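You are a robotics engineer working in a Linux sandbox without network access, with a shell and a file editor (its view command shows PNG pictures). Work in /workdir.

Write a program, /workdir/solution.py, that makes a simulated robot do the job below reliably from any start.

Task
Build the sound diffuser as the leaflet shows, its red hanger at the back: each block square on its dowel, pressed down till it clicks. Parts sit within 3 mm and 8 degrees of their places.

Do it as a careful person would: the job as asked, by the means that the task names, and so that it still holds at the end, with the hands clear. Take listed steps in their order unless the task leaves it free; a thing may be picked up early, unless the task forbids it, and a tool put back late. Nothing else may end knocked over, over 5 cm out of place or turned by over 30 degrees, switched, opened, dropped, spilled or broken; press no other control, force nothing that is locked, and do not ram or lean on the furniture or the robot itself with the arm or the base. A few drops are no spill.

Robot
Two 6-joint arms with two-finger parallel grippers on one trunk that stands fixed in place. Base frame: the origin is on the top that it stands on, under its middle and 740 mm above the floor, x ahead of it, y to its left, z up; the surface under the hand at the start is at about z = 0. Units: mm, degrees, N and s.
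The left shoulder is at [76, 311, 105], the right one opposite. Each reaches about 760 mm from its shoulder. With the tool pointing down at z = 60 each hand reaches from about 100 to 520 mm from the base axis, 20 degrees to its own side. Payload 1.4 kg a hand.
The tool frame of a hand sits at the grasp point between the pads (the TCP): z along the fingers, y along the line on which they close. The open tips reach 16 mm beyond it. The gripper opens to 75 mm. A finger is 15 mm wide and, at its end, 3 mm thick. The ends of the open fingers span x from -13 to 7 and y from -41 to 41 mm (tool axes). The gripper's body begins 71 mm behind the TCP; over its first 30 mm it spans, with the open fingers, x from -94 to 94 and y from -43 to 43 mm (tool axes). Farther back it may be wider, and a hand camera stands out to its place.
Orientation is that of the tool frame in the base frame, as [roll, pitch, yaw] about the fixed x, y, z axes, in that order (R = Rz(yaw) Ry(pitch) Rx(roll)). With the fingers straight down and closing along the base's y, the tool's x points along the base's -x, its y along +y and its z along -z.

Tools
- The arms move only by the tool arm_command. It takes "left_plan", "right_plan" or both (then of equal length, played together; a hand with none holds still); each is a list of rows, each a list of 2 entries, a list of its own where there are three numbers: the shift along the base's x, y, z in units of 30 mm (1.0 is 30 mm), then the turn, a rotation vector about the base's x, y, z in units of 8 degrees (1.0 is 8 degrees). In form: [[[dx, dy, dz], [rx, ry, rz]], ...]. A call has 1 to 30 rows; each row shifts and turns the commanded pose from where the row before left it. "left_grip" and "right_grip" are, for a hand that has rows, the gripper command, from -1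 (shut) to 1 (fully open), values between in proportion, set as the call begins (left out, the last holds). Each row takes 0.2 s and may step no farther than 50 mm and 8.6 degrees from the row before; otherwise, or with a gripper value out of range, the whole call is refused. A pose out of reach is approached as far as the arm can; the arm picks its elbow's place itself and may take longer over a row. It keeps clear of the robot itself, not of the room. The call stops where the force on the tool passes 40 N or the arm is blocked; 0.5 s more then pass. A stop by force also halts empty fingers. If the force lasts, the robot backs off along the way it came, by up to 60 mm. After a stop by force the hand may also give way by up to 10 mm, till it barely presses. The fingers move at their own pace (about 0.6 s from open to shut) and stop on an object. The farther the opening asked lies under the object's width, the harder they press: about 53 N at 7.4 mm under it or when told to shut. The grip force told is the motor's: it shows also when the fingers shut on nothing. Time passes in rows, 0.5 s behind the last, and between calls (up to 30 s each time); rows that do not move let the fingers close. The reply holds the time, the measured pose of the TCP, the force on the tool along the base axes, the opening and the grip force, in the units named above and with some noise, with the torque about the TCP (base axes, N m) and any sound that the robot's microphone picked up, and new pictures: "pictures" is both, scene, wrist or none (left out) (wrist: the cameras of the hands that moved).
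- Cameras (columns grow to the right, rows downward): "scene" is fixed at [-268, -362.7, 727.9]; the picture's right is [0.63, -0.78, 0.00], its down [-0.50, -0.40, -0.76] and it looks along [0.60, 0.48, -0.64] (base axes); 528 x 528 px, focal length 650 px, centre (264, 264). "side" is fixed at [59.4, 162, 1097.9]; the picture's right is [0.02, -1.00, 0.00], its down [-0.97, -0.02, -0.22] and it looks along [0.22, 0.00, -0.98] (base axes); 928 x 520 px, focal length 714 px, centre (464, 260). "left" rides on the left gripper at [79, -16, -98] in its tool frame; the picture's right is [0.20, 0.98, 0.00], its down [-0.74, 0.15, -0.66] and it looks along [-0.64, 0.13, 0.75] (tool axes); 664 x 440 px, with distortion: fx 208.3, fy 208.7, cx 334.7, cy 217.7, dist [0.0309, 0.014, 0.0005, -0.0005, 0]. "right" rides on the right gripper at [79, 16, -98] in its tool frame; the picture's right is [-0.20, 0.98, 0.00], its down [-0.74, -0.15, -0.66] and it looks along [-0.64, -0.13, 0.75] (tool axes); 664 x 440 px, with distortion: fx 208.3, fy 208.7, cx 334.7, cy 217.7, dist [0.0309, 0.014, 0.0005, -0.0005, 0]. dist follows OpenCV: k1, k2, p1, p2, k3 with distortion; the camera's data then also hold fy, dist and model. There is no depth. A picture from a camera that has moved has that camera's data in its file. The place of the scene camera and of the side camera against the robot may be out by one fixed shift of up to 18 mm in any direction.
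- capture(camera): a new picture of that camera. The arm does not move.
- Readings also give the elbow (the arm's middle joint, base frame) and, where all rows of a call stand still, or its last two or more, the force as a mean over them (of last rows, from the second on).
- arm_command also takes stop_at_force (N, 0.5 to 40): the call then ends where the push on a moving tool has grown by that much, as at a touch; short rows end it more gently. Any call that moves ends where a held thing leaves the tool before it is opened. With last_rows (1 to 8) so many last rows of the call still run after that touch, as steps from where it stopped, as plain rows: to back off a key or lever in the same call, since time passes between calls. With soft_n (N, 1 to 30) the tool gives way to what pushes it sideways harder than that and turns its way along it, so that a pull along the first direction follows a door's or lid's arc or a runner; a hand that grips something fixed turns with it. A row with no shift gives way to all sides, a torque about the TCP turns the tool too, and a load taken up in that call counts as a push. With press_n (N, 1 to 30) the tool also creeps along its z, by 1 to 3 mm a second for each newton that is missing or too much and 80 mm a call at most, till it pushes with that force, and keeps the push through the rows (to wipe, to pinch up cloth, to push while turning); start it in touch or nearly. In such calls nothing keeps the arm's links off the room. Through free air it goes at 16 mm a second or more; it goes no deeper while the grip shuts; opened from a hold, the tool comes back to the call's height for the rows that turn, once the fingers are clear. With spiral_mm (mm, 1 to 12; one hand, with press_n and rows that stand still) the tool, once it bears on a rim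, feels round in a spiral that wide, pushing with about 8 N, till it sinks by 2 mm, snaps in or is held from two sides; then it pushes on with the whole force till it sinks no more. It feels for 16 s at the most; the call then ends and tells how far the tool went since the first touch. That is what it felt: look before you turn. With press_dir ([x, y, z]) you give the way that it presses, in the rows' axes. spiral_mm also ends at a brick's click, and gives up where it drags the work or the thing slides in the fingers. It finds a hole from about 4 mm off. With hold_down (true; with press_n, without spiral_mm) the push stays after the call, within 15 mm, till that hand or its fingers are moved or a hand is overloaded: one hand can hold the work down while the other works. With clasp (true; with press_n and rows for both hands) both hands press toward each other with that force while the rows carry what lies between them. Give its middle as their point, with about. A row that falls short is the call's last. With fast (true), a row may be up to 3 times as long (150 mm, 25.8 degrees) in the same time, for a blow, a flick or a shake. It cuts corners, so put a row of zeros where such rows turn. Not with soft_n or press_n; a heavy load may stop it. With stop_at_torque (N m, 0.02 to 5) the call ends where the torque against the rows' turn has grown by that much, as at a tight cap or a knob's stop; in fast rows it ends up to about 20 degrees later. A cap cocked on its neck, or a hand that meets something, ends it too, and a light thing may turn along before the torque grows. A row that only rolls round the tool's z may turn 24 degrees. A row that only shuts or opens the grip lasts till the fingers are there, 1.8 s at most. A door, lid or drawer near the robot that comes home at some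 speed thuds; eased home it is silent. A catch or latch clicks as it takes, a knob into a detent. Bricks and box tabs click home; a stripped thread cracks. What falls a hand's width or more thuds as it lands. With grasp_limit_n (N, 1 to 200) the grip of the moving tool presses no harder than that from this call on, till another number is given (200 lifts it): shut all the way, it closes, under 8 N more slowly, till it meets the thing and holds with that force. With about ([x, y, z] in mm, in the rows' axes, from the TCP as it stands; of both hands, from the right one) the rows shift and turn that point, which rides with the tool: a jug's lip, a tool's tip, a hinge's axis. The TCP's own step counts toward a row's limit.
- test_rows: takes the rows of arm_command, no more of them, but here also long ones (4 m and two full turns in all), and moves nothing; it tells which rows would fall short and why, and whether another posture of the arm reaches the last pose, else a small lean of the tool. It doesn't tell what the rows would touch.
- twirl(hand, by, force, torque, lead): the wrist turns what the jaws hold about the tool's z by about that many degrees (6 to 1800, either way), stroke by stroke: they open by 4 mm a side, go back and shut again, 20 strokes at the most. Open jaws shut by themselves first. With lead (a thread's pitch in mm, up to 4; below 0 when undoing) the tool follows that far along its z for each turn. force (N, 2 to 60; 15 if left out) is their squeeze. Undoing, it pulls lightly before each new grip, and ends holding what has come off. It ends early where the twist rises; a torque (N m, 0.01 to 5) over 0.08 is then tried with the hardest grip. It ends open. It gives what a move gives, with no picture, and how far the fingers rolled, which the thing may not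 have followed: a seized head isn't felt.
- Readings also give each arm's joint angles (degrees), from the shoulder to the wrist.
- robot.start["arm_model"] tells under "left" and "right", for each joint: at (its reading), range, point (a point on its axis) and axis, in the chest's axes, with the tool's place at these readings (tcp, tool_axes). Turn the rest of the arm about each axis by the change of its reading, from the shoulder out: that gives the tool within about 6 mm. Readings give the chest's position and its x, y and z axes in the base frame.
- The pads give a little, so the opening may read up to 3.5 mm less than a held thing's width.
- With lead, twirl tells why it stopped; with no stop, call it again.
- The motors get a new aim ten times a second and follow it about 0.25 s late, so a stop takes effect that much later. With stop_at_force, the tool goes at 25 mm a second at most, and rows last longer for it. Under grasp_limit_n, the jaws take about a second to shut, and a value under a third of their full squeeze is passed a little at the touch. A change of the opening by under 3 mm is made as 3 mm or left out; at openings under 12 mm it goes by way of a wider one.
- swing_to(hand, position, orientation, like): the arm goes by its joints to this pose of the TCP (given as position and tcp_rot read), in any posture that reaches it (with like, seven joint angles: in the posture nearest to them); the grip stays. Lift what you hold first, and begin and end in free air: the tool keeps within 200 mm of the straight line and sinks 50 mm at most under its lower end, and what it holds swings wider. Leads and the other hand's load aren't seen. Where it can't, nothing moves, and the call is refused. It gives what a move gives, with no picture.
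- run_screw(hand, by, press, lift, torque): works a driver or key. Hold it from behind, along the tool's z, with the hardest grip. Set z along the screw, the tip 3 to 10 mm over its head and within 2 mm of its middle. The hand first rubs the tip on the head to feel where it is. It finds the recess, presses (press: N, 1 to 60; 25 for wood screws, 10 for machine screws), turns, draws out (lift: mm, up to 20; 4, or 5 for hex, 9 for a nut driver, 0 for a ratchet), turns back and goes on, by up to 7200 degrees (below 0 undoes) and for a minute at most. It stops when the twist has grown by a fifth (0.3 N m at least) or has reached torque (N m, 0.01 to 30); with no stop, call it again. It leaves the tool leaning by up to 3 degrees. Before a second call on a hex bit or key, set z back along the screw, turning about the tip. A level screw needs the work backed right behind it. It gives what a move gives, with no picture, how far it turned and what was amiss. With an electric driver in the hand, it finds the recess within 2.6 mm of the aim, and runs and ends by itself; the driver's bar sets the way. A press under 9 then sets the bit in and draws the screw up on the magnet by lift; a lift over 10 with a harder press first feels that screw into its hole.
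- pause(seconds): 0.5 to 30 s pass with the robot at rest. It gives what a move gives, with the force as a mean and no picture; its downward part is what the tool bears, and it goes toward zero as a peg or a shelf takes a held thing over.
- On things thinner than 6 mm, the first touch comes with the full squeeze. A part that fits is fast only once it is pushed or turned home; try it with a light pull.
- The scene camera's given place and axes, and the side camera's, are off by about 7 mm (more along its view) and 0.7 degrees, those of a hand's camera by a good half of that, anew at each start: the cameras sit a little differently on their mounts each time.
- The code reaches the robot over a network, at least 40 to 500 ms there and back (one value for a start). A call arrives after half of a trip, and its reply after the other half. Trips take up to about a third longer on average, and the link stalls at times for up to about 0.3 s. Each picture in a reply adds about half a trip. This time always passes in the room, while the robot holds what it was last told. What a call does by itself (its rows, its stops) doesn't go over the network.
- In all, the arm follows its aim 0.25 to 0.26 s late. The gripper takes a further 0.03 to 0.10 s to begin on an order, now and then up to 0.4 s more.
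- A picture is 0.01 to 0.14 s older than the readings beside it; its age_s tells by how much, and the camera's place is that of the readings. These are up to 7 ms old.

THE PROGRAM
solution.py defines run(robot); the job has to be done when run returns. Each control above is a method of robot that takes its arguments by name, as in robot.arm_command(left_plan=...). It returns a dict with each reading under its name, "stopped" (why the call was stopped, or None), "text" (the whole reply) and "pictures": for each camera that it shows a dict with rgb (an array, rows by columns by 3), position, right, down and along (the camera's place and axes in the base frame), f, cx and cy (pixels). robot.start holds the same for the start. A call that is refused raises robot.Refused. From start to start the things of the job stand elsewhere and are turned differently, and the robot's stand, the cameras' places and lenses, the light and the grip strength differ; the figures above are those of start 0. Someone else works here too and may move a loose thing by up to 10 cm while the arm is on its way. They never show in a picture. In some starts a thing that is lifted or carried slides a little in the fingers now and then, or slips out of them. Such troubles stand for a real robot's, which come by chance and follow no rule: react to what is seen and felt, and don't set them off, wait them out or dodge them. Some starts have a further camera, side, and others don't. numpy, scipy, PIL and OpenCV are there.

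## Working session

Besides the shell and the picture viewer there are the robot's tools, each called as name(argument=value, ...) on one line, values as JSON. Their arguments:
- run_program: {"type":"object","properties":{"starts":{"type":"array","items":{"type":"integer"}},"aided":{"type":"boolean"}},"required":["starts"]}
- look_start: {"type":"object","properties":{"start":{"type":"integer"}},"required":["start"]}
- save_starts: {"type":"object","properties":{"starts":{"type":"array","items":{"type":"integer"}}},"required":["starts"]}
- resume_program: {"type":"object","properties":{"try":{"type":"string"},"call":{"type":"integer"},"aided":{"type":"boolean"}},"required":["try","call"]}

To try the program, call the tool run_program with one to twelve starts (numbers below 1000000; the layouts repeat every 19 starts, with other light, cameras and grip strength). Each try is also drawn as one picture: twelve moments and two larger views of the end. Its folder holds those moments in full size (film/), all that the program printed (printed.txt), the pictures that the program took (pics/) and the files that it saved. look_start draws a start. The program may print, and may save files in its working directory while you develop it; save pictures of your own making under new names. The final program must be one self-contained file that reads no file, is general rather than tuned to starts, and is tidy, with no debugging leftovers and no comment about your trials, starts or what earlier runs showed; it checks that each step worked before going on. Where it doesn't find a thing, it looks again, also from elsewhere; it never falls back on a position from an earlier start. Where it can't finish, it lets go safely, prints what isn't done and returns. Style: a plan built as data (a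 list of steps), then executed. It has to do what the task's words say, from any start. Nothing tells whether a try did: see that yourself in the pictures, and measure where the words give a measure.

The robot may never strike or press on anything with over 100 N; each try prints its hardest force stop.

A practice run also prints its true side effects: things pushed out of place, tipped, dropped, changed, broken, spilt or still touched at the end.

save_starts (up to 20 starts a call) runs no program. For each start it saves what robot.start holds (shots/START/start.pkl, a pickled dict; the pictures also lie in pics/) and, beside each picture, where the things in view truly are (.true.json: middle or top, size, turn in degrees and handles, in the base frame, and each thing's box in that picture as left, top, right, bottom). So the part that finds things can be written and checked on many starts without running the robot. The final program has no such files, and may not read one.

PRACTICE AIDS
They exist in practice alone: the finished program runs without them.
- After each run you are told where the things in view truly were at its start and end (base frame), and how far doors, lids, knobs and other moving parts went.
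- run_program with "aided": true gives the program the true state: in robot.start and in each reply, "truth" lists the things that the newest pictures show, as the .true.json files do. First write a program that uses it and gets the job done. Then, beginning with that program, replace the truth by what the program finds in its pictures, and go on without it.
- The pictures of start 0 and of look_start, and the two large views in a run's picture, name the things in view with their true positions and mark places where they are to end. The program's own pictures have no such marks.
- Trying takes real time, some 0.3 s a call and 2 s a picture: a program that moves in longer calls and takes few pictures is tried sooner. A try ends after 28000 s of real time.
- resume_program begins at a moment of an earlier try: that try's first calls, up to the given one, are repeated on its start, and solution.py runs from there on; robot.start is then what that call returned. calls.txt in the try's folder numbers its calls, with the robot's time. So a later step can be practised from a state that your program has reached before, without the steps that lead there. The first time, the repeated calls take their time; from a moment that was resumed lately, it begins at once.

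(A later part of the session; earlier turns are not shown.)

```bash
cd /workdir && cat src/3_world.py src/4_blocks.py
```

```text
# ------------------------------------------------------------------------------- what is where

FINGER_TIPS = np.array([[7.0, 38.8, 16.0], [7.0, -38.8, 16.0]])
WORK_AREA = np.array([[110.0, -470.0], [560.0, 790.0]])
ARM_DOUBT = [1.5, 1.5, 1.5, 2.5, 2.5, 3.0] + [3.0] * 3 + [0.4] * 3  # joint offsets, camera mount
PLAY = [0.15, 0.12, 0.15, 0.2, 0.2, 0.2]  # what changes in the joints from one pose to the next


class Thing:
    """The panel or a block. A block's z runs from its hole to its top."""

    def __init__(self, colour, index):
        self.colour, self.span = colour, slice(index, index + 6)
        self.pose = None  # in the base frame; in the tool's frame while a hand holds it
        self.hand = self.slot = None
        self.home = False  # pressed down on its dowel
        self.sure = 0.0  # the evidence that the hole is at -z
        self.last = None  # where it was when it got lost
        self.alarms = 0  # how often a passing look has missed it


def lever(point, axes, centre):
    """Turns a twist about point, given in axes, into a twist about centre in the base frame."""
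    M = np.kron(np.eye(2), axes)
    M[:3, 3:] = np.radians(np.cross(axes.T, centre - point)).T
    return M


class World:
    """A Kalman filter over the arms' errors and the poses of the panel and the blocks."""

    def __init__(self):
        self.panel = Thing("wood", 36)
        colours = [colour for row in LEAFLET for colour in row]
        self.blocks = [Thing(colour, 42 + 6 * i) for i, colour in enumerate(colours)]
        self.arm = {hand: 18 * i for i, hand in enumerate(HANDS)}
        self.errors = {hand: np.zeros(18) for hand in HANDS}
        self.cov = np.diag(np.square((ARM_DOUBT + PLAY) * 2 + [1.0] * 114))
        self.rng = np.random.default_rng(0)

    def offset(self, hand):
        return self.errors[hand][:6] + self.errors[hand][12:]

    def tool(self, hand, q):
        return fk(hand, q + self.offset(hand))

    def mount(self, hand):
        return about(self.errors[hand][6:12], MOUNT[hand][:3, 3]) @ MOUNT[hand]

    def place_view(self, view):
        view.place(self.tool(view.hand, view.q), self.mount(view.hand))

    def loose(self):
        return [b for b in self.blocks if b.pose is not None and b.slot is None and b.hand is None]

    def missing(self):
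        return [b for b in self.blocks if b.pose is None and b.slot is None]

    def lost(self):
        return [t for t in [self.panel] + self.blocks if t.pose is None and t.slot is None and t.last is not None]

    def held(self, hand):
        return next((b for b in self.blocks if b.hand == hand), None)

    def seated(self):
        return {b.slot: b for b in self.blocks if b.slot is not None}

    def seat(self, slot):
        """A block's pose on the panel, in the panel's frame."""
        return rigid(slot_place(slot) + Z * (FLOOR + HEIGHT[LEAFLET[slot[0]][slot[1]]] / 2))

    def located(self, thing, view):
        return self.tool(view.hand, view.q) @ thing.pose if thing.hand else thing.pose

    def block_pose(self, block, view):
        """Where a block is while the view is taken; None if that isn't known."""
        if block.slot is not None:
            return None if self.panel.pose is None else self.panel.pose @ self.seat(block.slot)
        return self.located(block, view) if block.hand in (None, view.hand) else None

    def panel_boxes(self, pose):
        return [(pose @ rigid(Z * (FLOOR + UNDERSIDE) / 2), np.r_[PANEL_HALF, (FLOOR - UNDERSIDE) / 2])] + [
            (pose @ self.seat(slot), block_half(b.colour)) for slot, b in self.seated().items()]

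    def boxes(self, view):
        """All that may hide something from the view."""
        boxes = [] if self.panel.pose is None else self.panel_boxes(self.panel.pose)
        blocks = self.loose() + [b for b in self.blocks if b.hand == view.hand]
        return boxes + [(self.located(b, view), block_half(b.colour)) for b in blocks]

    def shape(self, thing):
        if thing is not self.panel:
            return block_edges(thing.colour)
        return np.vstack([panel_edges()] + [moved_edges(self.seat(slot), block_edges(b.colour, 8.0))
                                            for slot, b in self.seated().items()])

    def shown(self, view, thing):
        edges = moved_edges(self.located(thing, view), self.shape(thing))
        return visible_edges(view, edges, self.boxes(view))

    def reset(self, thing, pose, doubt):
        """Gives a thing a new pose that owes nothing to earlier pictures."""
        thing.pose = pose
        self.restart(thing.span, doubt)

    def lose(self, thing, where):
        thing.pose, thing.hand, thing.last = None, None, where * (1, 1, 0)

    def restart(self, span, doubt):
        self.cov[span], self.cov[:, span] = 0, 0
        self.cov[span, span] = np.diag(np.square(doubt))

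    def loosen(self, thing, doubt):
        self.cov[thing.span, thing.span] += np.diag(np.square(doubt))

    def forget_play(self, hand):
        self.errors[hand][12:] = 0
        self.restart(slice(self.arm[hand] + 12, self.arm[hand] + 18), PLAY)

    def shift(self, step):
        for hand, start in self.arm.items():
            self.errors[hand] += step[start:start + 18]
        for thing in [self.panel] + self.blocks:
            if thing.pose is not None:
                thing.pose = about(step[thing.span], thing.pose[:3, 3]) @ thing.pose

    def sensitivity(self, view, thing, centre):
        """How the thing (None: the room) twists about centre, against the camera, with each unknown."""
        S, start = np.zeros((6, len(self.cov))), self.arm[view.hand]
        axes = self.tool(view.hand, view.q)[:3, :3]
        S[:, start + 6:start + 12] = -lever(view.pose[:3, 3], axes, centre)
        if thing is not None:
            S[:, thing.span] = lever(self.located(thing, view)[:3, 3], axes if thing.hand else np.eye(3), centre)
        if thing is None or not thing.hand:
            joints = joint_twists(view.hand, view.q + self.offset(view.hand), centre)
            S[:, start:start + 6] = S[:, start + 12:start + 18] = -joints
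        return S

    def constrain(self, H, residual, sigma):
        gain = self.cov @ H.T @ np.linalg.inv(H @ self.cov @ H.T + np.diag(np.square(sigma)))
        self.shift(gain @ residual)
        self.cov = self.cov - gain @ H @ self.cov

    def learn_mount(self, views):
        """Ties the camera's place on the hand to where it sees the fingertips."""
        view, seen = views[0], finger_tips(views)

        def tips(error):
            mount = about(error, MOUNT[view.hand][:3, 3]) @ MOUNT[view.hand]
            return view.pixels(apply(inv(mount), FINGER_TIPS)).ravel()

        error, start = self.errors[view.hand][6:12], self.arm[view.hand] + 6
        if seen is None or abs(norm(seen[0] - seen[1]) / norm(np.subtract(*tips(error).reshape(2, 2))) - 1) > 0.12:
            return
        H = np.zeros((4, len(self.cov)))
        H[:, start:start + 6] = np.transpose([tips(error + e) - tips(error) for e in np.eye(6)])
        self.constrain(H, seen.ravel() - tips(error), [0.8] * 4)

    def coarse_step(self, view, things, whose):
        """A wide search for the twist of things, ascribed to one of them or (None) to the camera."""
        self.place_view(view)
        edges = [e[outline] for e, outline in (self.shown(view, thing) for thing in things)]
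        if sum(map(len, edges)) < 12:
            return np.zeros(len(self.cov))
        edges = np.vstack(edges)
        centre = np.median(edges[:, :3], axis=0)
        S = self.sensitivity(view, whose, centre)
        spread = S @ self.cov @ S.T + 1e-3 * np.eye(6)
        step = self.cov @ S.T @ np.linalg.solve(spread, seek([(view, edges)], centre, 2 * spread, self.rng))
        self.shift(step)
        return step

    def absorb(self, view, things, sought=()):
        """Fits things to the view and takes in what it tells; the sought ones may be farther off."""
        self.forget_play(view.hand)
        step = np.zeros(len(self.cov))
        steady = [t for t in things if t not in sought and not t.hand]
        if steady:
            step += self.coarse_step(view, steady, None)
        for thing in sought:
            step += self.coarse_step(view, [thing], thing)
        for reach in (4.0, 3.0, 2.0, 2.0):
            self.place_view(view)
            A, b = np.zeros_like(self.cov), np.zeros(len(step))
            for thing in things:
                edges, outline = self.shown(view, thing)
                if len(edges) < 6:
                    continue
                offset, gradient, worth = match_edges(view, edges, outline, reach)
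                centre = edges[:, :3].mean(0)
                J = np.hstack([gradient, np.radians(np.cross(edges[:, :3] - centre, gradient))])
                weight = worth / (1 + (offset * 3 / reach) ** 2) / np.maximum(1, 0.8 * norm(gradient)) ** 2
                S = self.sensitivity(view, thing, centre)
                A += S.T @ (J.T * weight) @ J @ S
                b += S.T @ (J.T * weight) @ offset
            posterior = np.linalg.solve(np.eye(len(step)) + self.cov @ A, self.cov)
            better = posterior @ (b + A @ step)
            self.shift(better - step)
            step = better
        self.cov = (posterior + posterior.T) / 2
        self.place_view(view)

    def agreement(self, view, thing):
        """How many points of the thing's outline the view should show, and the share that it does."""
        edges, outline = self.shown(view, thing)
        if outline.sum() < 6:
            return 0, 0.0
        offset, _, worth = match_edges(view, edges[outline], outline[outline], 2.0)
        return int(outline.sum()), float(np.mean((abs(offset) < 1.3) & (worth > 0.08)))

    def distance(self, view, thing):
        return norm(self.located(thing, view)[:3, 3] - view.pose[:3, 3])

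    def contradicted(self, view, thing):
        count, share = self.agreement(view, thing)
        near = self.distance(view, thing) < (400 if thing is self.panel else 300)
        return near and count >= 12 and share < (0.7 if thing.hand else 0.55)

    def observe(self, view, sought=()):
        """Takes in a view. Gives the things that it doesn't show where they were, nor near by."""
        self.place_view(view)
        blocks = [b for b in self.loose() if self.distance(view, b) < 450] + [b for b in self.blocks if b.hand == view.hand]
        things = blocks + [self.panel] * (self.panel.pose is not None)
        before = self.state()
        self.absorb(view, things, sought)
        odd = [thing for thing in things if self.contradicted(view, thing)]
        if odd:
            self.restore(before)
            self.absorb(view, [t for t in things if t not in odd], [t for t in sought if t not in odd])
        gone = [thing for thing in odd if not self.refit(view, thing)]
        for block in blocks:
            if block not in gone:
                self.read_hole(view, block)
        return gone

    def refit(self, view, thing):
        """Seeks a thing that has shifted a little, on the table or between the fingers."""
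        before, best = self.state(), (0.7, None)
        for scale in (0.3, 1, 1):
            self.loosen(thing, scale * np.array((10, 0, 10, 0, 20, 0) if thing.hand else (10, 10, 0, 0, 0, 10)))
            (count, share), state = self.trial(view, thing)
            self.restore(before)
            if count >= 10 and share > best[0]:
                best = share, state
            if best[0] > 0.85:
                break
        self.restore(best[1] or before)
        self.place_view(view)
        return best[1] is not None

    def read_hole(self, view, block):
        """Weighs which end of the block has the hole, and turns its frame round if it is the other."""
        bottom, top = (hole_evidence(view, face, block.colour, self.boxes(view))
                       for face in end_faces(self.located(block, view), block.colour))
        block.sure = min(block.sure + bottom - top, 6.0)
        if block.sure < 0:
            block.pose, block.sure = block.pose @ rigid(R=spin(0, 180)), -block.sure

    def colour_seen(self, view, block):
        """The share of a block's upper face that shows its colour; 1 if that is out of sight."""
        pose, half = self.block_pose(block, view), block_half(block.colour)
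        up = np.eye(3)[abs(pose[2, :3]).argmax()]
        inside = np.stack(np.meshgrid(*[np.linspace(-0.7, 0.7, 4)] * 3), -1).reshape(-1, 3)
        points = apply(pose, (inside * (1 - up) + up * np.sign(pose[2, :3])) * half)
        points = points[view.sees(points) & ~hidden(points, view.pose[:3, 3], self.boxes(view))]
        return sample(view.shows[block.colour], view.project(points)).mean() if len(points) > 32 else 1.0

    def panel_guesses(self, views, count=4):
        """Poses at which the views show a board of the panel's size with a red hanger."""
        cell = 4.0
        xs, ys = (np.arange(low - 150, high + 150, cell) for low, high in WORK_AREA.T)
        grid = np.stack([*np.meshgrid(xs, ys), np.full((len(ys), len(xs)), FLOOR)], -1)
        pixels = [view.project(grid) for view in views]
        seen = [sample(view.clear, p) * np.exp(-(norm(grid - view.pose[:3, 3]) / 330) ** 4) for view, p in zip(views, pixels)]
        top = {m: (sum(sample(v.shows[m], p) * s for v, p, s in zip(views, pixels, seen))
                   / (sum(seen) + 0.02)).astype(np.float32) for m in MATERIALS}
        solid = top["wood"] + bool(self.seated()) * sum(top[colour] for colour in HEIGHT)
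        offsets = np.stack(np.meshgrid(*[np.arange(-44, 45) * cell] * 2), -1)
        scores = []
        yaws = np.arange(0, 360, 6)
        for yaw in yaws:
            local = offsets @ spin(2, yaw)[:2, :2]
            edge = (abs(local) - PANEL_HALF).max(-1)
            hanger = (abs(local - HANGER.mean(0)[:2]) < (34, 22)).all(-1)
            parts = ((solid - top["table"], edge < -4), (top["table"] - solid, (edge > 6) & (edge < 24)),
                     (2 * top["red"], hanger))
            scores.append(sum(cv2.filter2D(image, -1, (part / part.sum()).astype(np.float32)) for image, part in parts))
        scores, guesses = np.array(scores), []
        for _ in range(count):
            k, j, i = np.unravel_index(scores.argmax(), scores.shape)
            guesses.append(rigid((xs[i], ys[j], 0), spin(2, yaws[k])))
            scores[abs(wrap(yaws - yaws[k])) < 30, max(j - 10, 0):j + 11, max(i - 10, 0):i + 11] = -9
        return guesses

    def trial(self, view, thing):
        """Tries to fit the thing to the view; gives its agreement and the state that would result."""
        before = self.state()
        self.absorb(view, [thing], [thing])
        result = self.agreement(view, thing), self.state()
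        self.restore(before)
        return result

    def state(self):
        things = [self.panel] + self.blocks
        return self.cov.copy(), {hand: e.copy() for hand, e in self.errors.items()}, [t.pose for t in things]

    def restore(self, state):
        self.cov, self.errors = state[0].copy(), {hand: e.copy() for hand, e in state[1].items()}
        for thing, pose in zip([self.panel] + self.blocks, state[2]):
            thing.pose = pose

    def lock_on(self, views, tries=3):
        """The best fit of the panel among the views nearest to it, as its worth and its state."""
        def size(view):
            self.place_view(view)
            edges, outline = self.shown(view, self.panel)
            return (1 / norm(edges[outline, :3] - view.pose[:3, 3])).sum()

        results = [self.trial(view, self.panel) for view in sorted(views, key=size, reverse=True)[:tries]]
        return max(((share * min(count / 80, 1), state) for (count, share), state in results), key=lambda r: r[0])

    def find_panel(self, views):
        for view in views:
            self.place_view(view)
        results = []
        for guess in self.panel_guesses(views):
            self.reset(self.panel, guess, [12, 12, 0.1, 0.03, 0.03, 4])
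            worth, state = self.lock_on(views, 2)
            before = self.state()
            self.restore(state)
            results.append((worth * min(1, 0.4 + self.hanger_seen(views)), state))
            self.restore(before)
            if results[-1][0] > 0.75:
                break
        worth, state = max(results, key=lambda r: r[0])
        if worth < 0.55:
            self.panel.pose = None
            return False
        self.restore(state)
        return True

    def hanger_seen(self, views):
        """The share of red where the hanger should show; 1 if it is nowhere in sight."""
        points = apply(self.panel.pose, HANGER.mean(0) + np.array([[x, y, 2] for x in (-13, 13) for y in (0, 7)]))
        shares = []
        for view in views:
            self.place_view(view)
            if (view.sees(points) & ~hidden(points, view.pose[:3, 3], self.boxes(view))).all():
                shares.append(sample(view.shows["red"], view.project(points)).mean())
        return max(shares, default=1.0)

    def calibrate(self, views):
        """Learns an arm's errors from its views of the panel, the nearest first."""
        worth, state = self.lock_on(views)
        if worth < 0.5:
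            return False
        self.restore(state)
        for view in sorted(views, key=lambda v: norm(v.pose[:2, 3] - self.panel.pose[:2, 3])):
            (count, share), state = self.trial(view, self.panel)
            if count > 40 and share > 0.6:
                self.restore(state)
        return True


# ------------------------------------------------------------------------------ finding the blocks

TRAY_TOP = 6.0


class Search:
    """Rates poses of a block by how well its outline fits what no known block accounts for."""

    def __init__(self, world, views, colour):
        self.views, self.colour, self.maps = views, colour, []
        for view in views:
            world.place_view(view)
            known = np.zeros(view.clear.shape, np.uint8)
            for block in world.blocks:
                pose = world.block_pose(block, view)
                if block.colour == colour and pose is not None:
                    corners = apply(inv(view.pose) @ pose, CORNERS * (block_half(colour) + 2))
                    if corners[:, 2].min() > 10:
                        fill(known, view.pixels(corners))
            own = view.shows[colour]
            ground = view.shows["table"] + view.shows["paper"] + view.shows["wood"] * (0.3 if colour == "cream" else 1)
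            self.maps.append(np.dstack([own * (1 - known), own, ground, view.clear]))

    def weight(self, view, points):
        return np.exp(-(norm(points - view.pose[:3, 3]) / 430) ** 4)

    def rate(self, poses, depth):
        edges = block_edges(self.colour, 4 * depth + 2).astype(np.float32)
        first, second = edges[:, 3:6], edges[:, 6:9]
        total, seen = np.zeros(len(poses)), np.zeros(len(poses))
        for view, maps in zip(self.views, self.maps):
            weight = self.weight(view, poses[:, :3, 3])
            eye = apply(inv(poses), view.pose[None, :3, 3])[:, 0]
            outline = (eye @ first.T > (edges[:, :3] * first).sum(1)) != (eye @ second.T > (edges[:, :3] * second).sum(1))
            outline &= (weight > 0.05)[:, None]
            if not outline.any():
                continue
            to_camera = (inv(view.pose) @ poses).astype(np.float32)
            maps = cv2.GaussianBlur(maps, (0, 0), depth * 0.3)
            inner, outer = (sample(maps, view.pixels(apply(to_camera, edges[:, :3] + s * depth * (first + second))[outline]))
                            for s in (-1, 1))
            clear, rows = inner[:, 3] * outer[:, 3], np.nonzero(outline)[0]
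            weight = weight * 2 / len(edges)
            total += weight * np.bincount(rows, clear * (inner[:, 0] * (1 - outer[:, 1]) - inner[:, 2]), len(poses))
            seen += weight * np.bincount(rows, clear, len(poses))
        return total / (seen + 0.15) - 0.15 * (self.colour == "cream") * (abs(poses[:, 2, 2]) < 0.7)

    def guesses(self, room):
        """Standing and lying poses wherever the views agree on the colour, the leaflet's drawings aside."""
        grid = np.stack(np.meshgrid(*(np.arange(low, high, 6.0) for low, high in WORK_AREA.T), [0.0]), -1)[:, :, 0]
        allowed = sample(room.to_leaflet, cells(grid)) > 8
        poses = [np.zeros((0, 4, 4))]
        for height, turns in ((HEIGHT[self.colour], spin(2, np.arange(0, 90, 15))),
                              (WIDTH, spin(2, np.arange(0, 180, 12)) @ spin(1, 90))):
            points = grid + Z * (height + TRAY_TOP) / 2
            shown = sum(sample(maps, view.project(points)) * (self.weight(view, points) * view.sees(points))[..., None]
                        for view, maps in zip(self.views, self.maps))
            share = cv2.blur(shown[..., 0] / (shown[..., 0] + shown[..., 2] + 0.1), (3, 3))
            poses.append(rigid(points[allowed & (share > 0.55)][:, None], turns).reshape(-1, 4, 4))
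        poses = np.concatenate(poses)
        return poses[np.argsort(-self.rate(poses, 5.0))] if len(poses) else poses

    def refine(self, pose, doubt, rng):
        centre, mean, shape = pose[:3, 3], np.zeros(6), np.diag(np.square(doubt))
        for depth in (5.0, 4.0, 3.5, 3.0, 3.0):
            draws = rng.multivariate_normal(mean, shape, 120)
            best = draws[np.argsort(-self.rate(about(draws, centre) @ pose, depth))[:15]]
            mean, shape = best.mean(0), 0.3 * shape + 0.7 * np.cov(best.T)
        return about(mean, centre) @ pose


def overlap(pose, colour, others):
    """Which of the other blocks' poses reach well into this block."""
    inside = np.array([[0, 0, z] for z in np.linspace(-1, 1, 5)]) * (block_half(colour)[2] - 15)
    return box_distance(apply(others, inside), pose, block_half(colour)).min(1) < 9


def support(views, pose, colour):
    """The height of what a block rests on, the table or a tray, and the doubt of it."""
    around = apply(pose, CORNERS * (block_half(colour) + 4)) * (1, 1, 0)
    table, wood = (sum(sample(v.shows[m], v.project(around)) * v.sees(around) * (norm(around - v.pose[:3, 3]) < 450)
                       for v in views) for m in ("table", "wood"))
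    if (table > 2 * wood).all():
        return 0.0, 0.4
    if (wood > 2 * table).all():
        return TRAY_TOP, 0.7
    return TRAY_TOP / 2, 3.0


def rivals(pose, colour):
    """The pose, and for a block that is nearly a cube the other ways of resting that look much like it."""
    turns = rigid(R=[np.eye(3), spin(0, 90), spin(1, 90)])
    return pose @ turns[:3 if abs(HEIGHT[colour] - WIDTH) <= 10 else 1]


def detect_blocks(room, views):
    """Gives rough poses to missing blocks that the views show; returns those blocks."""
    world, found = room.world, []
    for colour in HEIGHT:
        missing = [b for b in world.missing() if b.colour == colour]
        guesses = Search(world, views, colour).guesses(room) if missing else ()
        for block in missing:
            if not len(guesses):
                break
            search = Search(world, views, colour)
            best = guesses[:600][search.rate(guesses[:600], 5.0).argmax()]
            poses = np.array([search.refine(pose, [4, 4, 2, 0.01, 0.01, 8], world.rng) for pose in rivals(best, colour)])
            scores = search.rate(poses, 3.0)
            if scores.max() < 0.3:
                break
            pose = poses[scores.argmax()]
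            level, doubt = support(views, pose, colour)
            pose[2, 3] = abs(pose[2, :3]) @ block_half(colour) + level
            world.reset(block, pose @ rigid(R=spin(0, 180 * (pose[2, 2] < -0.5))), [5, 5, doubt, doubt, doubt, 6])
            block.sure = 0.0
            found.append(block)
            guesses = guesses[~overlap(pose, colour, guesses)]
    return found
```

```bash
cd /workdir && cat src/5_arm.py src/6_room.py src/7_plan.py
```

```text
# ---------------------------------------------------------------------------------- moving an arm

BAND = np.array([0.3, 0.9, 0.75, 0.55, 0.72, 0.55])  # how far friction lets each joint trail its aim
STIFFNESS = np.radians([80e3, 80e3, 80e3, 10e3, 10e3, 10e3])  # of the joints, N mm a degree
STILL = [[0, 0, 0], [0, 0, 0]]


class Trouble(Exception):
    """A step didn't work."""


def straight(A, B, count=12):
    """Poses on the straight way from A to B."""
    return about(np.linspace(0, 1, count + 1)[:, None] * gap(A, B), A[:3, 3]) @ A


def raised(T, height):
    return rigid(Z * height) @ T


def within(q, margin):
    return np.clip(q, LIMITS[:, 0] + margin, LIMITS[:, 1] - margin)


def densify(stops, step=1.5):
    """Joint angles at small steps through the given ones."""
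    return np.vstack([stops[:1]] + [np.linspace(a, b, 2 + int(abs(b - a).max() / step))[1:]
                                    for a, b in zip(stops, stops[1:])])


class Arm:
    """One arm. It takes and tells true poses, and keeps count of the aim that its rows have set."""

    def __init__(self, robot, world, hand):
        self.robot, self.world, self.hand = robot, world, hand
        self.note(robot.start)
        self.aim, self.doubt, self.band = self.q.copy(), np.full(6, 0.2), BAND.copy()
        self.white = None
        self.parked = self.clicked = False

    def note(self, reply):
        angles = Rotation.from_euler("xyz", reply[self.hand + "_tcp_rot"], degrees=True)
        self.q = ik(self.hand, rigid(reply[self.hand + "_position"], angles.as_matrix()))
        self.width = reply[self.hand + "_gripper_width"]
        self.reply = reply

    @property
    def joints(self):
        return self.q + self.world.offset(self.hand)

    @property
    def pose(self):
        return self.world.tool(self.hand, self.q)

    def command(self, aims=(), rest=2, width=None):
        """Sends rows through these aims; False if the call was stopped."""
        aims = np.vstack([self.aim] + [within(aim, 0.4) for aim in aims])
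        poses, rows = fk(self.hand, aims), []
        for step in map(gap, poses, poses[1:]):
            parts = 1 + int(max(norm(step[:3]) / 48, norm(step[3:]) / 8.3))
            rows += [[(step[:3] / 30 / parts).tolist(), (step[3:] / 8 / parts).tolist()]] * parts
        rows += [STILL] * rest
        grip = {} if width is None else {self.hand + "_grip": float(np.clip(2 * width / OPEN - 1, -1, 1))}
        for start in range(0, len(rows), 30):
            self.note(self.robot.arm_command(**{self.hand + "_plan": rows[start:start + 30]}, **grip))
            self.clicked |= "snap" in str(self.reply.get("heard"))
            if self.reply["stopped"]:
                self.aim, self.doubt = self.q.copy(), np.ones(6)
                return False
        self.aim = aims[-1]
        return True

    def learn(self, way):
        """After a free move that each joint ended this way (-1, 0, 1): learns its sag and its friction."""
        miss = (self.aim - self.q - way * self.band) * abs(way)
        self.doubt += 0.002 + (miss / 5) ** 2
        gain = abs(way) * self.doubt / (self.doubt + 0.04)
        self.aim, self.doubt = self.aim - gain * miss, (1 - gain) * self.doubt
        self.band = np.clip(self.band + 0.06 * way * np.clip(miss, -0.5, 0.5), 0.5 * BAND, 1.8 * BAND)

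    def follow(self, stops, speed=36.0, rest=3, width=None, free=True):
        """Goes through true joint angles, at speed mm a row, each aim leading by its joint's friction."""
        stops = np.array(stops) - self.world.offset(self.hand)
        if slack(stops).min() < -9:
            raise Trouble("a pose is out of reach")
        path = densify(np.vstack([self.q, within(stops, 1.0)]))
        poses = fk(self.hand, path)
        steps = gap(poses[:-1], poses[1:])
        length = np.r_[0, np.cumsum(np.maximum(norm(steps[:, :3]) / speed, norm(steps[:, 3:]) / 6.0))]
        t = np.linspace(0, 1, int(1.2 * length[-1]) + 2)[1:]
        marks = (t - 0.2 * np.sin(2 * np.pi * t) / (2 * np.pi)) * length[-1]
        at, lead, run, aims = self.q, self.aim - self.q, np.zeros(6), []
        for q in np.transpose([np.interp(marks, length, joint) for joint in path.T]):
            step = np.where(abs(q - at) > 0.12, q - at, 0)
            run = np.where(run * step < 0, step, run + step)
            at, lead = at + step, np.where(step, np.sign(step) * self.band, lead)
            aims.append(at + lead)
        done = self.command(aims, rest, width)
        if done and free:
            self.learn(np.sign(run) * (abs(run) > 0.3))
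        return done

    def nudge(self, steps, free=True):
        """Turns some joints a little and leaves the others' aims as they are."""
        way = np.sign(steps)
        done = self.command([np.where(way, self.q + steps + way * self.band, self.aim)], rest=3)
        if done and free:
            self.learn(way)
        return done

    def thread(self, point, target):
        """Lowers a point of the tool through a target just below it. Joints start with a jerk, so swing
        and wrist line it up first and the shoulder alone takes it through."""
        for remaining in range(7, -1, -1):
            here = apply(self.pose, point)
            moves = joint_twists(self.hand, self.joints, here)[:3, [0, 1, 3]]
            swing, drop, wrist = np.linalg.solve(moves / norm(moves.T), target - here)
            steps = np.array([swing, drop - 4.5, wrist])
            steps *= (abs(steps) > (0.65, 2.2, 0.8)) * (remaining > 0)
            through = not steps[[0, 2]].any() and drop < 8
            if through:
                steps[1] = drop + 5
            done = self.nudge(np.eye(6)[:, [0, 1, 3]] @ (steps / norm(moves.T)), free=not through)
            if through or not done:
                break
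        return done

    def glide(self, goal, speed=20.0, **options):
        """Goes straight to a true pose."""
        return self.follow(ik(self.hand, straight(self.pose, goal))[1:], speed, **options)

    def settle(self, goal, point=0 * Z, tries=2):
        """Goes to a true pose and makes up for what friction leaves over, as judged at a point of the tool."""
        done = self.glide(goal)
        for _ in range(tries):
            error = gap(self.pose @ rigid(point), goal @ rigid(point))
            if not done or (norm(error[:2]) < 1.5 and abs(error[2]) < 2 and norm(error[3:]) < 1):
                break
            done = self.follow([ik(self.hand, goal)])
        return done

    def press(self, force, point):
        """Leans straight down with about that force at a point of the tool."""
        twists = joint_twists(self.hand, self.joints, apply(self.pose, point))
        torques = -force * np.degrees(twists[2])
        return self.command([self.q + torques / STIFFNESS + self.band * np.clip(torques / 1500, -1, 1)], rest=3)

    def relax(self):
        self.command([self.q])

    def grip(self, width):
        self.command(width=width, rest=4)
        self.doubt += 0.02

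    def look(self):
        picture = self.robot.capture(camera=self.hand)["pictures"][self.hand]
        view = View(picture, self.hand, self.q, self.width, self.white)
        self.white = view.white
        self.world.place_view(view)
        return view


# ----------------------------------------------------------------------------- keeping clear

CELL = 4.0
MAP_CORNER = np.array([0.0, -560.0])
POSTS = ((0, 0, 60), (60, 300, 55), (60, -300, 55))  # the camera's pole and the arms' feet: x, y, radius
FLAT_THINGS = 9.0  # the height of trays and boards
FAR = 40.0  # distances count up to this
BODY = np.array(  # the hand behind its fingers, as balls in the tool's frame: x, y, z, radius
    [(x, y, -78, 10) for x in (-87, -65, -43, -20, 3) for y in (-38, -13, 13, 38)]
    + [(-44, 0, z, 32) for z in (-105, -135, -165)] + [(-44, 0, z, 38) for z in (-205, -245)]
    + [(x, 0, -114, 12) for x in (0, 25, 50)], float)


def balls(points, radius=0.0):
    return np.c_[points.reshape(-1, 3), np.full(points.size // 3, radius)]


def hand_balls(hand, width):
    return np.vstack([balls(finger_points(width)), BODY, (88, -16 * SIDE[hand], -108, 21)])


def load_balls(block):
    steps = np.stack(np.meshgrid(*[(-1, 0, 1)] * 3), -1).reshape(-1, 3)
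    return balls(apply(block.pose, steps * block_half(block.colour)))


def distance_map(blocked):
    return cv2.distanceTransform((~blocked).astype(np.uint8), cv2.DIST_L2, 5) * CELL - CELL / 2


def cells(points):
    return (points[..., :2] - MAP_CORNER) / CELL


class Room:
    """A map of the bare table and of the leaflet, and how near things come to what stands there."""

    def __init__(self, world):
        self.world = world
        self.grid = np.stack(np.meshgrid(np.arange(0, 720, CELL), np.arange(-560, 880, CELL), [0.0]), -1)[:, :, 0]
        self.table, self.paper = np.zeros((2,) + self.grid.shape[:2], np.float32)
        self.to_leaflet = np.full_like(self.table, 999)
        self.bare = np.zeros_like(self.table)

    def learn(self, view):
        pixels = view.project(self.grid)
        table, paper, cream, wood = (sample(view.shows[m], pixels) for m in ("table", "paper", "cream", "wood"))
        weight = 0.6 * sample(view.clear, pixels) * np.exp(-(norm(self.grid - view.pose[:3, 3]) / 520) ** 4)
        ground = table + paper + cream + wood
        self.table += weight * (table - ground * self.table)
        self.paper += weight * (paper - ground * self.paper)
        self.bare = (cv2.medianBlur(self.table, 3) > np.maximum(0.3, self.paper)).astype(np.float32)
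        sheet = (self.paper > np.maximum(0.2, self.table)) & (self.grid[..., 0] > 420)
        sheet = cv2.morphologyEx(sheet.astype(np.uint8), cv2.MORPH_OPEN, np.ones((3, 3)))
        count, labels, stats, _ = cv2.connectedComponentsWithStats(sheet)
        if count > 1:
            hull = np.zeros_like(sheet)
            fill(hull, np.argwhere(labels == 1 + stats[1:, cv2.CC_STAT_AREA].argmax())[:, ::-1])
            self.to_leaflet = distance_map(hull > 0)

    def obstacles(self, skip=None):
        world = self.world
        boxes = [(b.pose, block_half(b.colour)) for b in world.loose() if b is not skip]
        for thing in world.lost():  # may be anywhere near where it was
            blocks, reach = (world.seated().values(), 240) if thing is world.panel else ([thing], 110)
            boxes.append((rigid(thing.last), np.array([reach, reach, FLOOR + max([WIDTH] + [HEIGHT[b.colour] for b in blocks])])))
        if world.panel.pose is not None and skip is not world.panel:
            pose = world.panel.pose
            boxes += world.panel_boxes(pose)[1:] + [(pose, np.r_[PANEL_HALF, RIM_TOP])]
            boxes += [(pose @ rigid(slot_place(slot)), np.array([DOWEL_RADIUS, DOWEL_RADIUS, DOWEL_TOP]))
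                      for slot in SLOTS if slot not in world.seated()]
        return boxes

    def clearance(self, poses, shape, skip=None, walls=0.0):
        """For each pose, how far the balls of a shape keep from everything; walls count that much farther."""
        if len(poses) > 4000:
            return np.concatenate([self.clearance(part, shape, skip, walls) for part in np.array_split(poses, 2)])
        points = apply(poses.astype(np.float32), shape[:, :3].astype(np.float32)).reshape(-1, 3)
        (x, y, z), radii = points.T.copy(), np.tile(shape[:, 3].astype(np.float32), len(poses))
        leaflet = FAR * 3 - sample(FAR * 3 - self.to_leaflet, cells(points - 0.2 * np.outer(z, X)))
        wall = np.minimum.reduce([leaflet] + [np.hypot(x - px, y - py) - radius for px, py, radius in POSTS])
        nearest = np.minimum(wall + walls, z - FLAT_THINGS * (sample(self.bare, cells(points)) < 0.99))
        for pose, half in self.obstacles(skip):
            reach = abs(pose[:3, :3]) @ half + FAR
            near = np.nonzero((abs(y - pose[1, 3]) - radii < reach[1]) & (z - radii < pose[2, 3] + reach[2]))[0]
            near = near[abs(x[near] - pose[0, 3]) - radii[near] < reach[0]]
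            nearest[near] = np.minimum(nearest[near], box_distance(points[near], pose, half))
        return np.minimum((nearest - radii).reshape(len(poses), len(shape)).min(1), FAR)

    def elbow_room(self, skip=None):
        """A map of the distance to the nearest place that isn't bare table, were the thing skip away."""
        taken, own = (self.bare < 0.5).astype(np.uint8), np.zeros(self.bare.shape, np.uint8)
        panel = self.world.panel
        outline = np.vstack([CORNERS * np.r_[PANEL_HALF, 0], HANGER.mean(0) + CORNERS * (HANGER[1] - HANGER[0]) / 2])
        if skip is panel:
            fill(own, cells(apply(panel.pose, outline)))
            taken[cv2.dilate(own, np.ones((7, 7))) > 0] = 0
        else:
            fill(taken, cells(apply(panel.pose, outline)))
        for block in self.world.loose():
            fill(taken, cells(apply(block.pose, CORNERS * block_half(block.colour))))
        return distance_map(taken > 0)


# -------------------------------------------------------------------------------------- planning

PAD = np.array([1.0, 0.0, 10.0])  # the middle of the grip, in the tool's frame
RELEASE = 52.0  # the opening that just frees a block
REGRASP = 8.0  # the cost of one more move, against those of tight room and stretched joints
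QUARTERS = rigid(R=spin(2, (0, 90, 180, 270)))


@lru_cache(None)
def grasps(colour):
    """Tool poses in a block's frame, and what each costs."""
    half = block_half(colour)
    heights = sorted({end * max(half[2] - depth, 0) for depth in (9, 14, 20, 32) for end in (1, -1)})
    tilt, z = (a.ravel() for a in np.meshgrid(np.arange(-180, 180, 5), heights))
    x = -4 * np.sin(np.radians(tilt)) * (abs(wrap(tilt, 180)) > 42)
    holds = tool_pose(np.c_[x, 0 * x, z], 0, tilt) @ rigid(-PAD)
    free = (box_distance(apply(holds, BODY[:, :3]), np.eye(4), half) - BODY[:, 3]).min(1) > 10
    return holds[free], np.interp(half[2] - abs(z[free]), (9, 14, 20), (1.5, 0.6, 0))


def tilt_of(holds):
    return np.degrees(np.arccos(np.clip(-holds[..., 2, 2], -1, 1)))


def leeway(world, hand, tools):
    return slack(ik(hand, tools) - world.offset(hand))


def hold_costs(room, hand, block, places, holds, lift):
    """What it costs to have the hand on a block at each place in each hold, and the tool poses for that."""
    tools = (places[:, None] @ QUARTERS)[:, None] @ holds[:, None]
    flat, cost = tools.reshape(-1, 4, 4), np.full(tools.shape[:3], np.inf)
    index = np.nonzero((flat[:, 2, 2] < -0.3) & (abs(flat[:, 2, 1]) < 0.5))[0]
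    spare = np.minimum(leeway(room.world, hand, flat[index]) - 3, leeway(room.world, hand, raised(flat[index], lift)) - 1.5)
    index, spare = index[spare > 0], spare[spare > 0]
    if len(index):
        clear = room.clearance(flat[index], hand_balls(hand, RELEASE), block)
        cost.flat[index] = np.where(clear > 1.5, 14 * np.exp(-clear / 3.5) + 5 * np.exp(-spare / 5), np.inf)
    return cost.min(2), np.take_along_axis(tools, cost.argmin(2)[..., None, None, None], 2)[:, :, 0]


def free_spots(room, count=10):
    """Places on the bare table, well apart, where a block can be set down."""
    grid = room.grid[::3, ::3].reshape(-1, 3)
    space = sample(room.elbow_room(), cells(grid))
    middle = room.world.panel.pose[:3, 3] * (0.5, 0.3, 0)
    worth = np.where(space > 56, np.minimum(space, 80) - 0.08 * norm(grid - middle), -np.inf)
    spots = []
    while len(spots) < count and np.isfinite(worth.max()):
        spots.append(grid[worth.argmax()])
        worth[norm(grid - spots[-1]) < 80] = -np.inf
    return spots


def gates(world, slot):
    """What a block passes on its way down to a slot: the tops of the blocks around and then the dowel's,
    each as the place over the slot where its foot has most room."""
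    around = [(slot_place(other) - slot_place(slot), HEIGHT[b.colour]) for other, b in world.seated().items()
              if abs(np.subtract(other, slot)).max() == 1]
    shifts, result = np.array([(x, y, 0) for x in (-1.2, 0, 1.2) for y in (-1.2, 0, 1.2)]), []
    for level in sorted({height for _, height in around}, reverse=True):
        gaps = np.array([abs(place - shifts).max(1) - WIDTH for place, height in around if height >= level])
        result.append(shifts[np.argmin(np.exp(-gaps).sum(0) + 0.01 * norm(shifts))] + Z * level)
    return result + [Z * (DOWEL_TOP - FLOOR)]


def entry_height(world, slot):
    return gates(world, slot)[0][2]


class Journey:
    """The cheapest way for a block to a free dowel of its colour, if need be by way of the table:
    to change hands, to stand it up or to take a better hold."""

    def __init__(self, room, block):
        self.room, self.world, self.block = room, room.world, block
        self.slots = [s for s in SLOTS if LEAFLET[s[0]][s[1]] == block.colour and s not in self.world.seated()]
        self.holds, self.hold_cost = grasps(block.colour)
        self.onward = {hand: self.seat_costs(hand, self.holds).min(0) for hand in HANDS}
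        self.stages = self.remaining = None

    def seat_costs(self, hand, holds):
        """Slots on the right come first, as do the blocks that lie there."""
        tilt = tilt_of(holds) * np.sign(-holds[:, 2, 0])
        awkward = np.where((tilt > -12) & (tilt < 42), 0.003 * (tilt - 17) ** 2, np.inf)
        costs = []
        for slot in self.slots:
            seat = self.world.panel.pose @ self.world.seat(slot)
            cost, _ = hold_costs(self.room, hand, self.block, seat[None], holds, entry_height(self.world, slot) + 20)
            costs.append(cost[0] + awkward + 0.01 * (slot_place((0, 5)) - slot_place(slot))[0])
        return np.array(costs)

    def stage(self):
        """Works out what remains to be done from each way of resting on a free spot."""
        height = HEIGHT[self.block.colour]
        rests = np.concatenate([rigid(Z * height / 2, spin(2, np.arange(0, 90, 22.5))),
                                rigid(Z * WIDTH / 2, spin(2, np.arange(0, 360, 22.5)) @ spin(1, 90))])
        self.stages = (rigid(np.reshape(free_spots(self.room), (-1, 1, 3))) @ rests).reshape(-1, 4, 4)
        costs = {hand: hold_costs(self.room, hand, self.block, self.stages, self.holds, 30)[0] for hand in HANDS}
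        for _ in range(3):
            self.remaining = REGRASP + np.min([(costs[h] + self.hold_cost + self.onward[h]).min(1) for h in HANDS], 0)
            for hand in HANDS:
                by_table = np.min(costs[hand] + self.remaining[:, None], 0, initial=np.inf)
                self.onward[hand] = np.minimum(self.onward[hand], by_table)

    def pick(self, hands=HANDS):
        """The cost of the whole way, the hand that picks the block and its pose."""
        options = []
        for hand in hands:
            cost, tools = hold_costs(self.room, hand, self.block, self.block.pose[None], self.holds, 30)
            total = cost[0] + self.hold_cost + self.onward[hand]
            options.append((total.min(), hand, tools[0, total.argmin()]))
        best = min(options, key=lambda option: option[0])
        if best[0] > REGRASP + 3 and self.stages is None:
            self.stage()
            return self.pick(hands)
        return best

    def destination(self):
        """For the block as it is held: a slot, or None for the table, and its pose there."""
        hand, hold = self.block.hand, inv(self.block.pose)[None]
        costs = self.seat_costs(hand, hold)[:, 0]
        if costs.min() > REGRASP + 2:
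            if self.stages is None:
                self.stage()
            by_table = hold_costs(self.room, hand, self.block, self.stages, hold, 30)[0][:, 0]
            costs = np.r_[costs, by_table + np.minimum(self.remaining, 99)]
        best = costs.argmin()
        if np.isinf(costs[best]):
            raise Trouble("the block can't be set down as it is held")
        if best >= len(self.slots):
            return None, self.stages[best - len(self.slots)]
        return self.slots[best], self.world.panel.pose @ self.world.seat(self.slots[best])


def lifted(hand, q, level, back=0.0):
    """Joint angles with the tool raised to a level and drawn toward the arm's foot; the tool may lean more."""
    T = fk(hand, q)
    out = (T[:3, 3] - BASE[hand]) * (1, 1, 0)
    back = min(back, max(norm(out) - 230, 0))
    for more in (0, 20, 50, 100):
        angles = ik(hand, rigid(Z * max(level - T[2, 3], 0) - out / norm(out) * (back + more)) @ T)
        if np.isfinite(angles).all():
            return np.clip(angles, np.minimum(q, LIMITS[:, 0] + 4), np.maximum(q, LIMITS[:, 1] - 4))
    return q


def route(room, hand, start, goal, shape, margin):
    """Joint angles that lead up, across and down again, as low as leaves that margin."""
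    def clearance(stops):
        return room.clearance(fk(hand, densify(np.array(stops), 2.5)), shape, walls=15).min()

    ends = [(q, fk(hand, q)[2, 3], min(clearance([q]), margin) - 3) for q in (start, goal)]
    low, best = min(height for _, height, _ in ends), (-np.inf, None)
    for rise, back in sorted(itertools.product((0, 25, 50, 80, 115, 155, 200), (0, 60, 130)), key=sum):
        level = low + rise
        legs = [[q] + [lifted(hand, q, z) for z in np.linspace(height, level, 4)[1:] if z > height] for q, height, _ in ends]
        across = [lifted(hand, q, level, back) for q in (start, goal)]
        spare = min([clearance(leg) - need for leg, (_, _, need) in zip(legs, ends)]
                    + [clearance([legs[0][-1], *across, legs[1][-1]]) - margin])
        if spare > best[0] + 1:
            best = spare, legs[0][1:] + across + legs[1][::-1]
        if spare >= 0:
            break
    if best[0] < -margin:
        raise Trouble("there is no clear way")
    return best[1]


def panel_stroke(room):
    """The hand and the tool poses that turn the panel farthest toward its heading, held by its middle dowels."""
    world, pose = room.world, room.world.panel.pose
    angle = wrap(HEADING - heading(pose))
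    angles = np.linspace(0, angle, 2 + int(abs(angle) / 5))
    outline = np.vstack([box_edges(np.r_[PANEL_HALF, 0], "wood", 20.0)[:, :3], CORNERS * np.r_[PANEL_HALF, 0],
                         HANGER.mean(0) + CORNERS * (HANGER[1] - HANGER[0]) / 2]) * (1, 1, 0)
    swept = apply(rigid(R=spin(2, heading(pose) + angles)), outline).reshape(-1, 3)
    centres = pose[:3, 3] + np.array([(x, y, 0) for x in range(-90, 91, 6) for y in range(-150, 151, 6)])
    space = sample(room.elbow_room(world.panel), cells(centres[:, None] + swept)).min(1)
    centre = centres[np.argmax(np.minimum(space, 14) - 0.02 * norm(centres - pose[:3, 3]) - 0.03 * abs(centres[:, 0] - 295))]
    path = np.concatenate([straight(pose, rigid(centre, pose[:3, :3]), 8)[:-1], rigid(centre, spin(2, heading(pose) + angles))])
    options = []
    for hand, yaw, tilt in itertools.product(HANDS, (90, 270), (12, 4, 22)):
        tools = path @ tool_pose(Z * (FLOOR + 3.5), yaw, tilt) @ rigid((-3, 0, -16))
        spare = np.minimum(leeway(world, hand, tools), leeway(world, hand, raised(tools, 35))) - 3
        clear = room.clearance(tools, hand_balls(hand, 66), world.panel) - 5
        count = np.argmin(np.r_[np.minimum(spare, clear) > 0, False])
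        if count:
            options.append((count + 0.02 * min(spare[:count].min(), 10), hand, tools[:count]))
    if not options:
        raise Trouble("the panel is out of reach")
    return max(options, key=lambda option: option[0])[1:]


def viewpoints(hand, target, yaws, heights=np.arange(150, 221, 10)):
    """Tool poses whose camera has the target just ahead of the fingers, and how awkward each is."""
    yaw, tilt, roll, z = (a.ravel() for a in np.meshgrid(yaws, np.arange(-20, 41, 4), np.arange(-24, 25, 6), heights))
    R = tool_pose(0 * Z, yaw, tilt, roll)[:, :3, :3]
    sight, eye = R @ (-0.34, 0, 0.94), R @ MOUNT[hand][:3, 3]
    tools = rigid(target + sight * ((z + eye[:, 2] - target[2]) / sight[:, 2])[:, None] - eye, R)
    q = ik(hand, tools)
    good = (slack(q) > 5) & (q[:, 2] > -62)
    return tools[good], (abs(tilt) + 0.7 * abs(roll) - 0.25 * z)[good]
```

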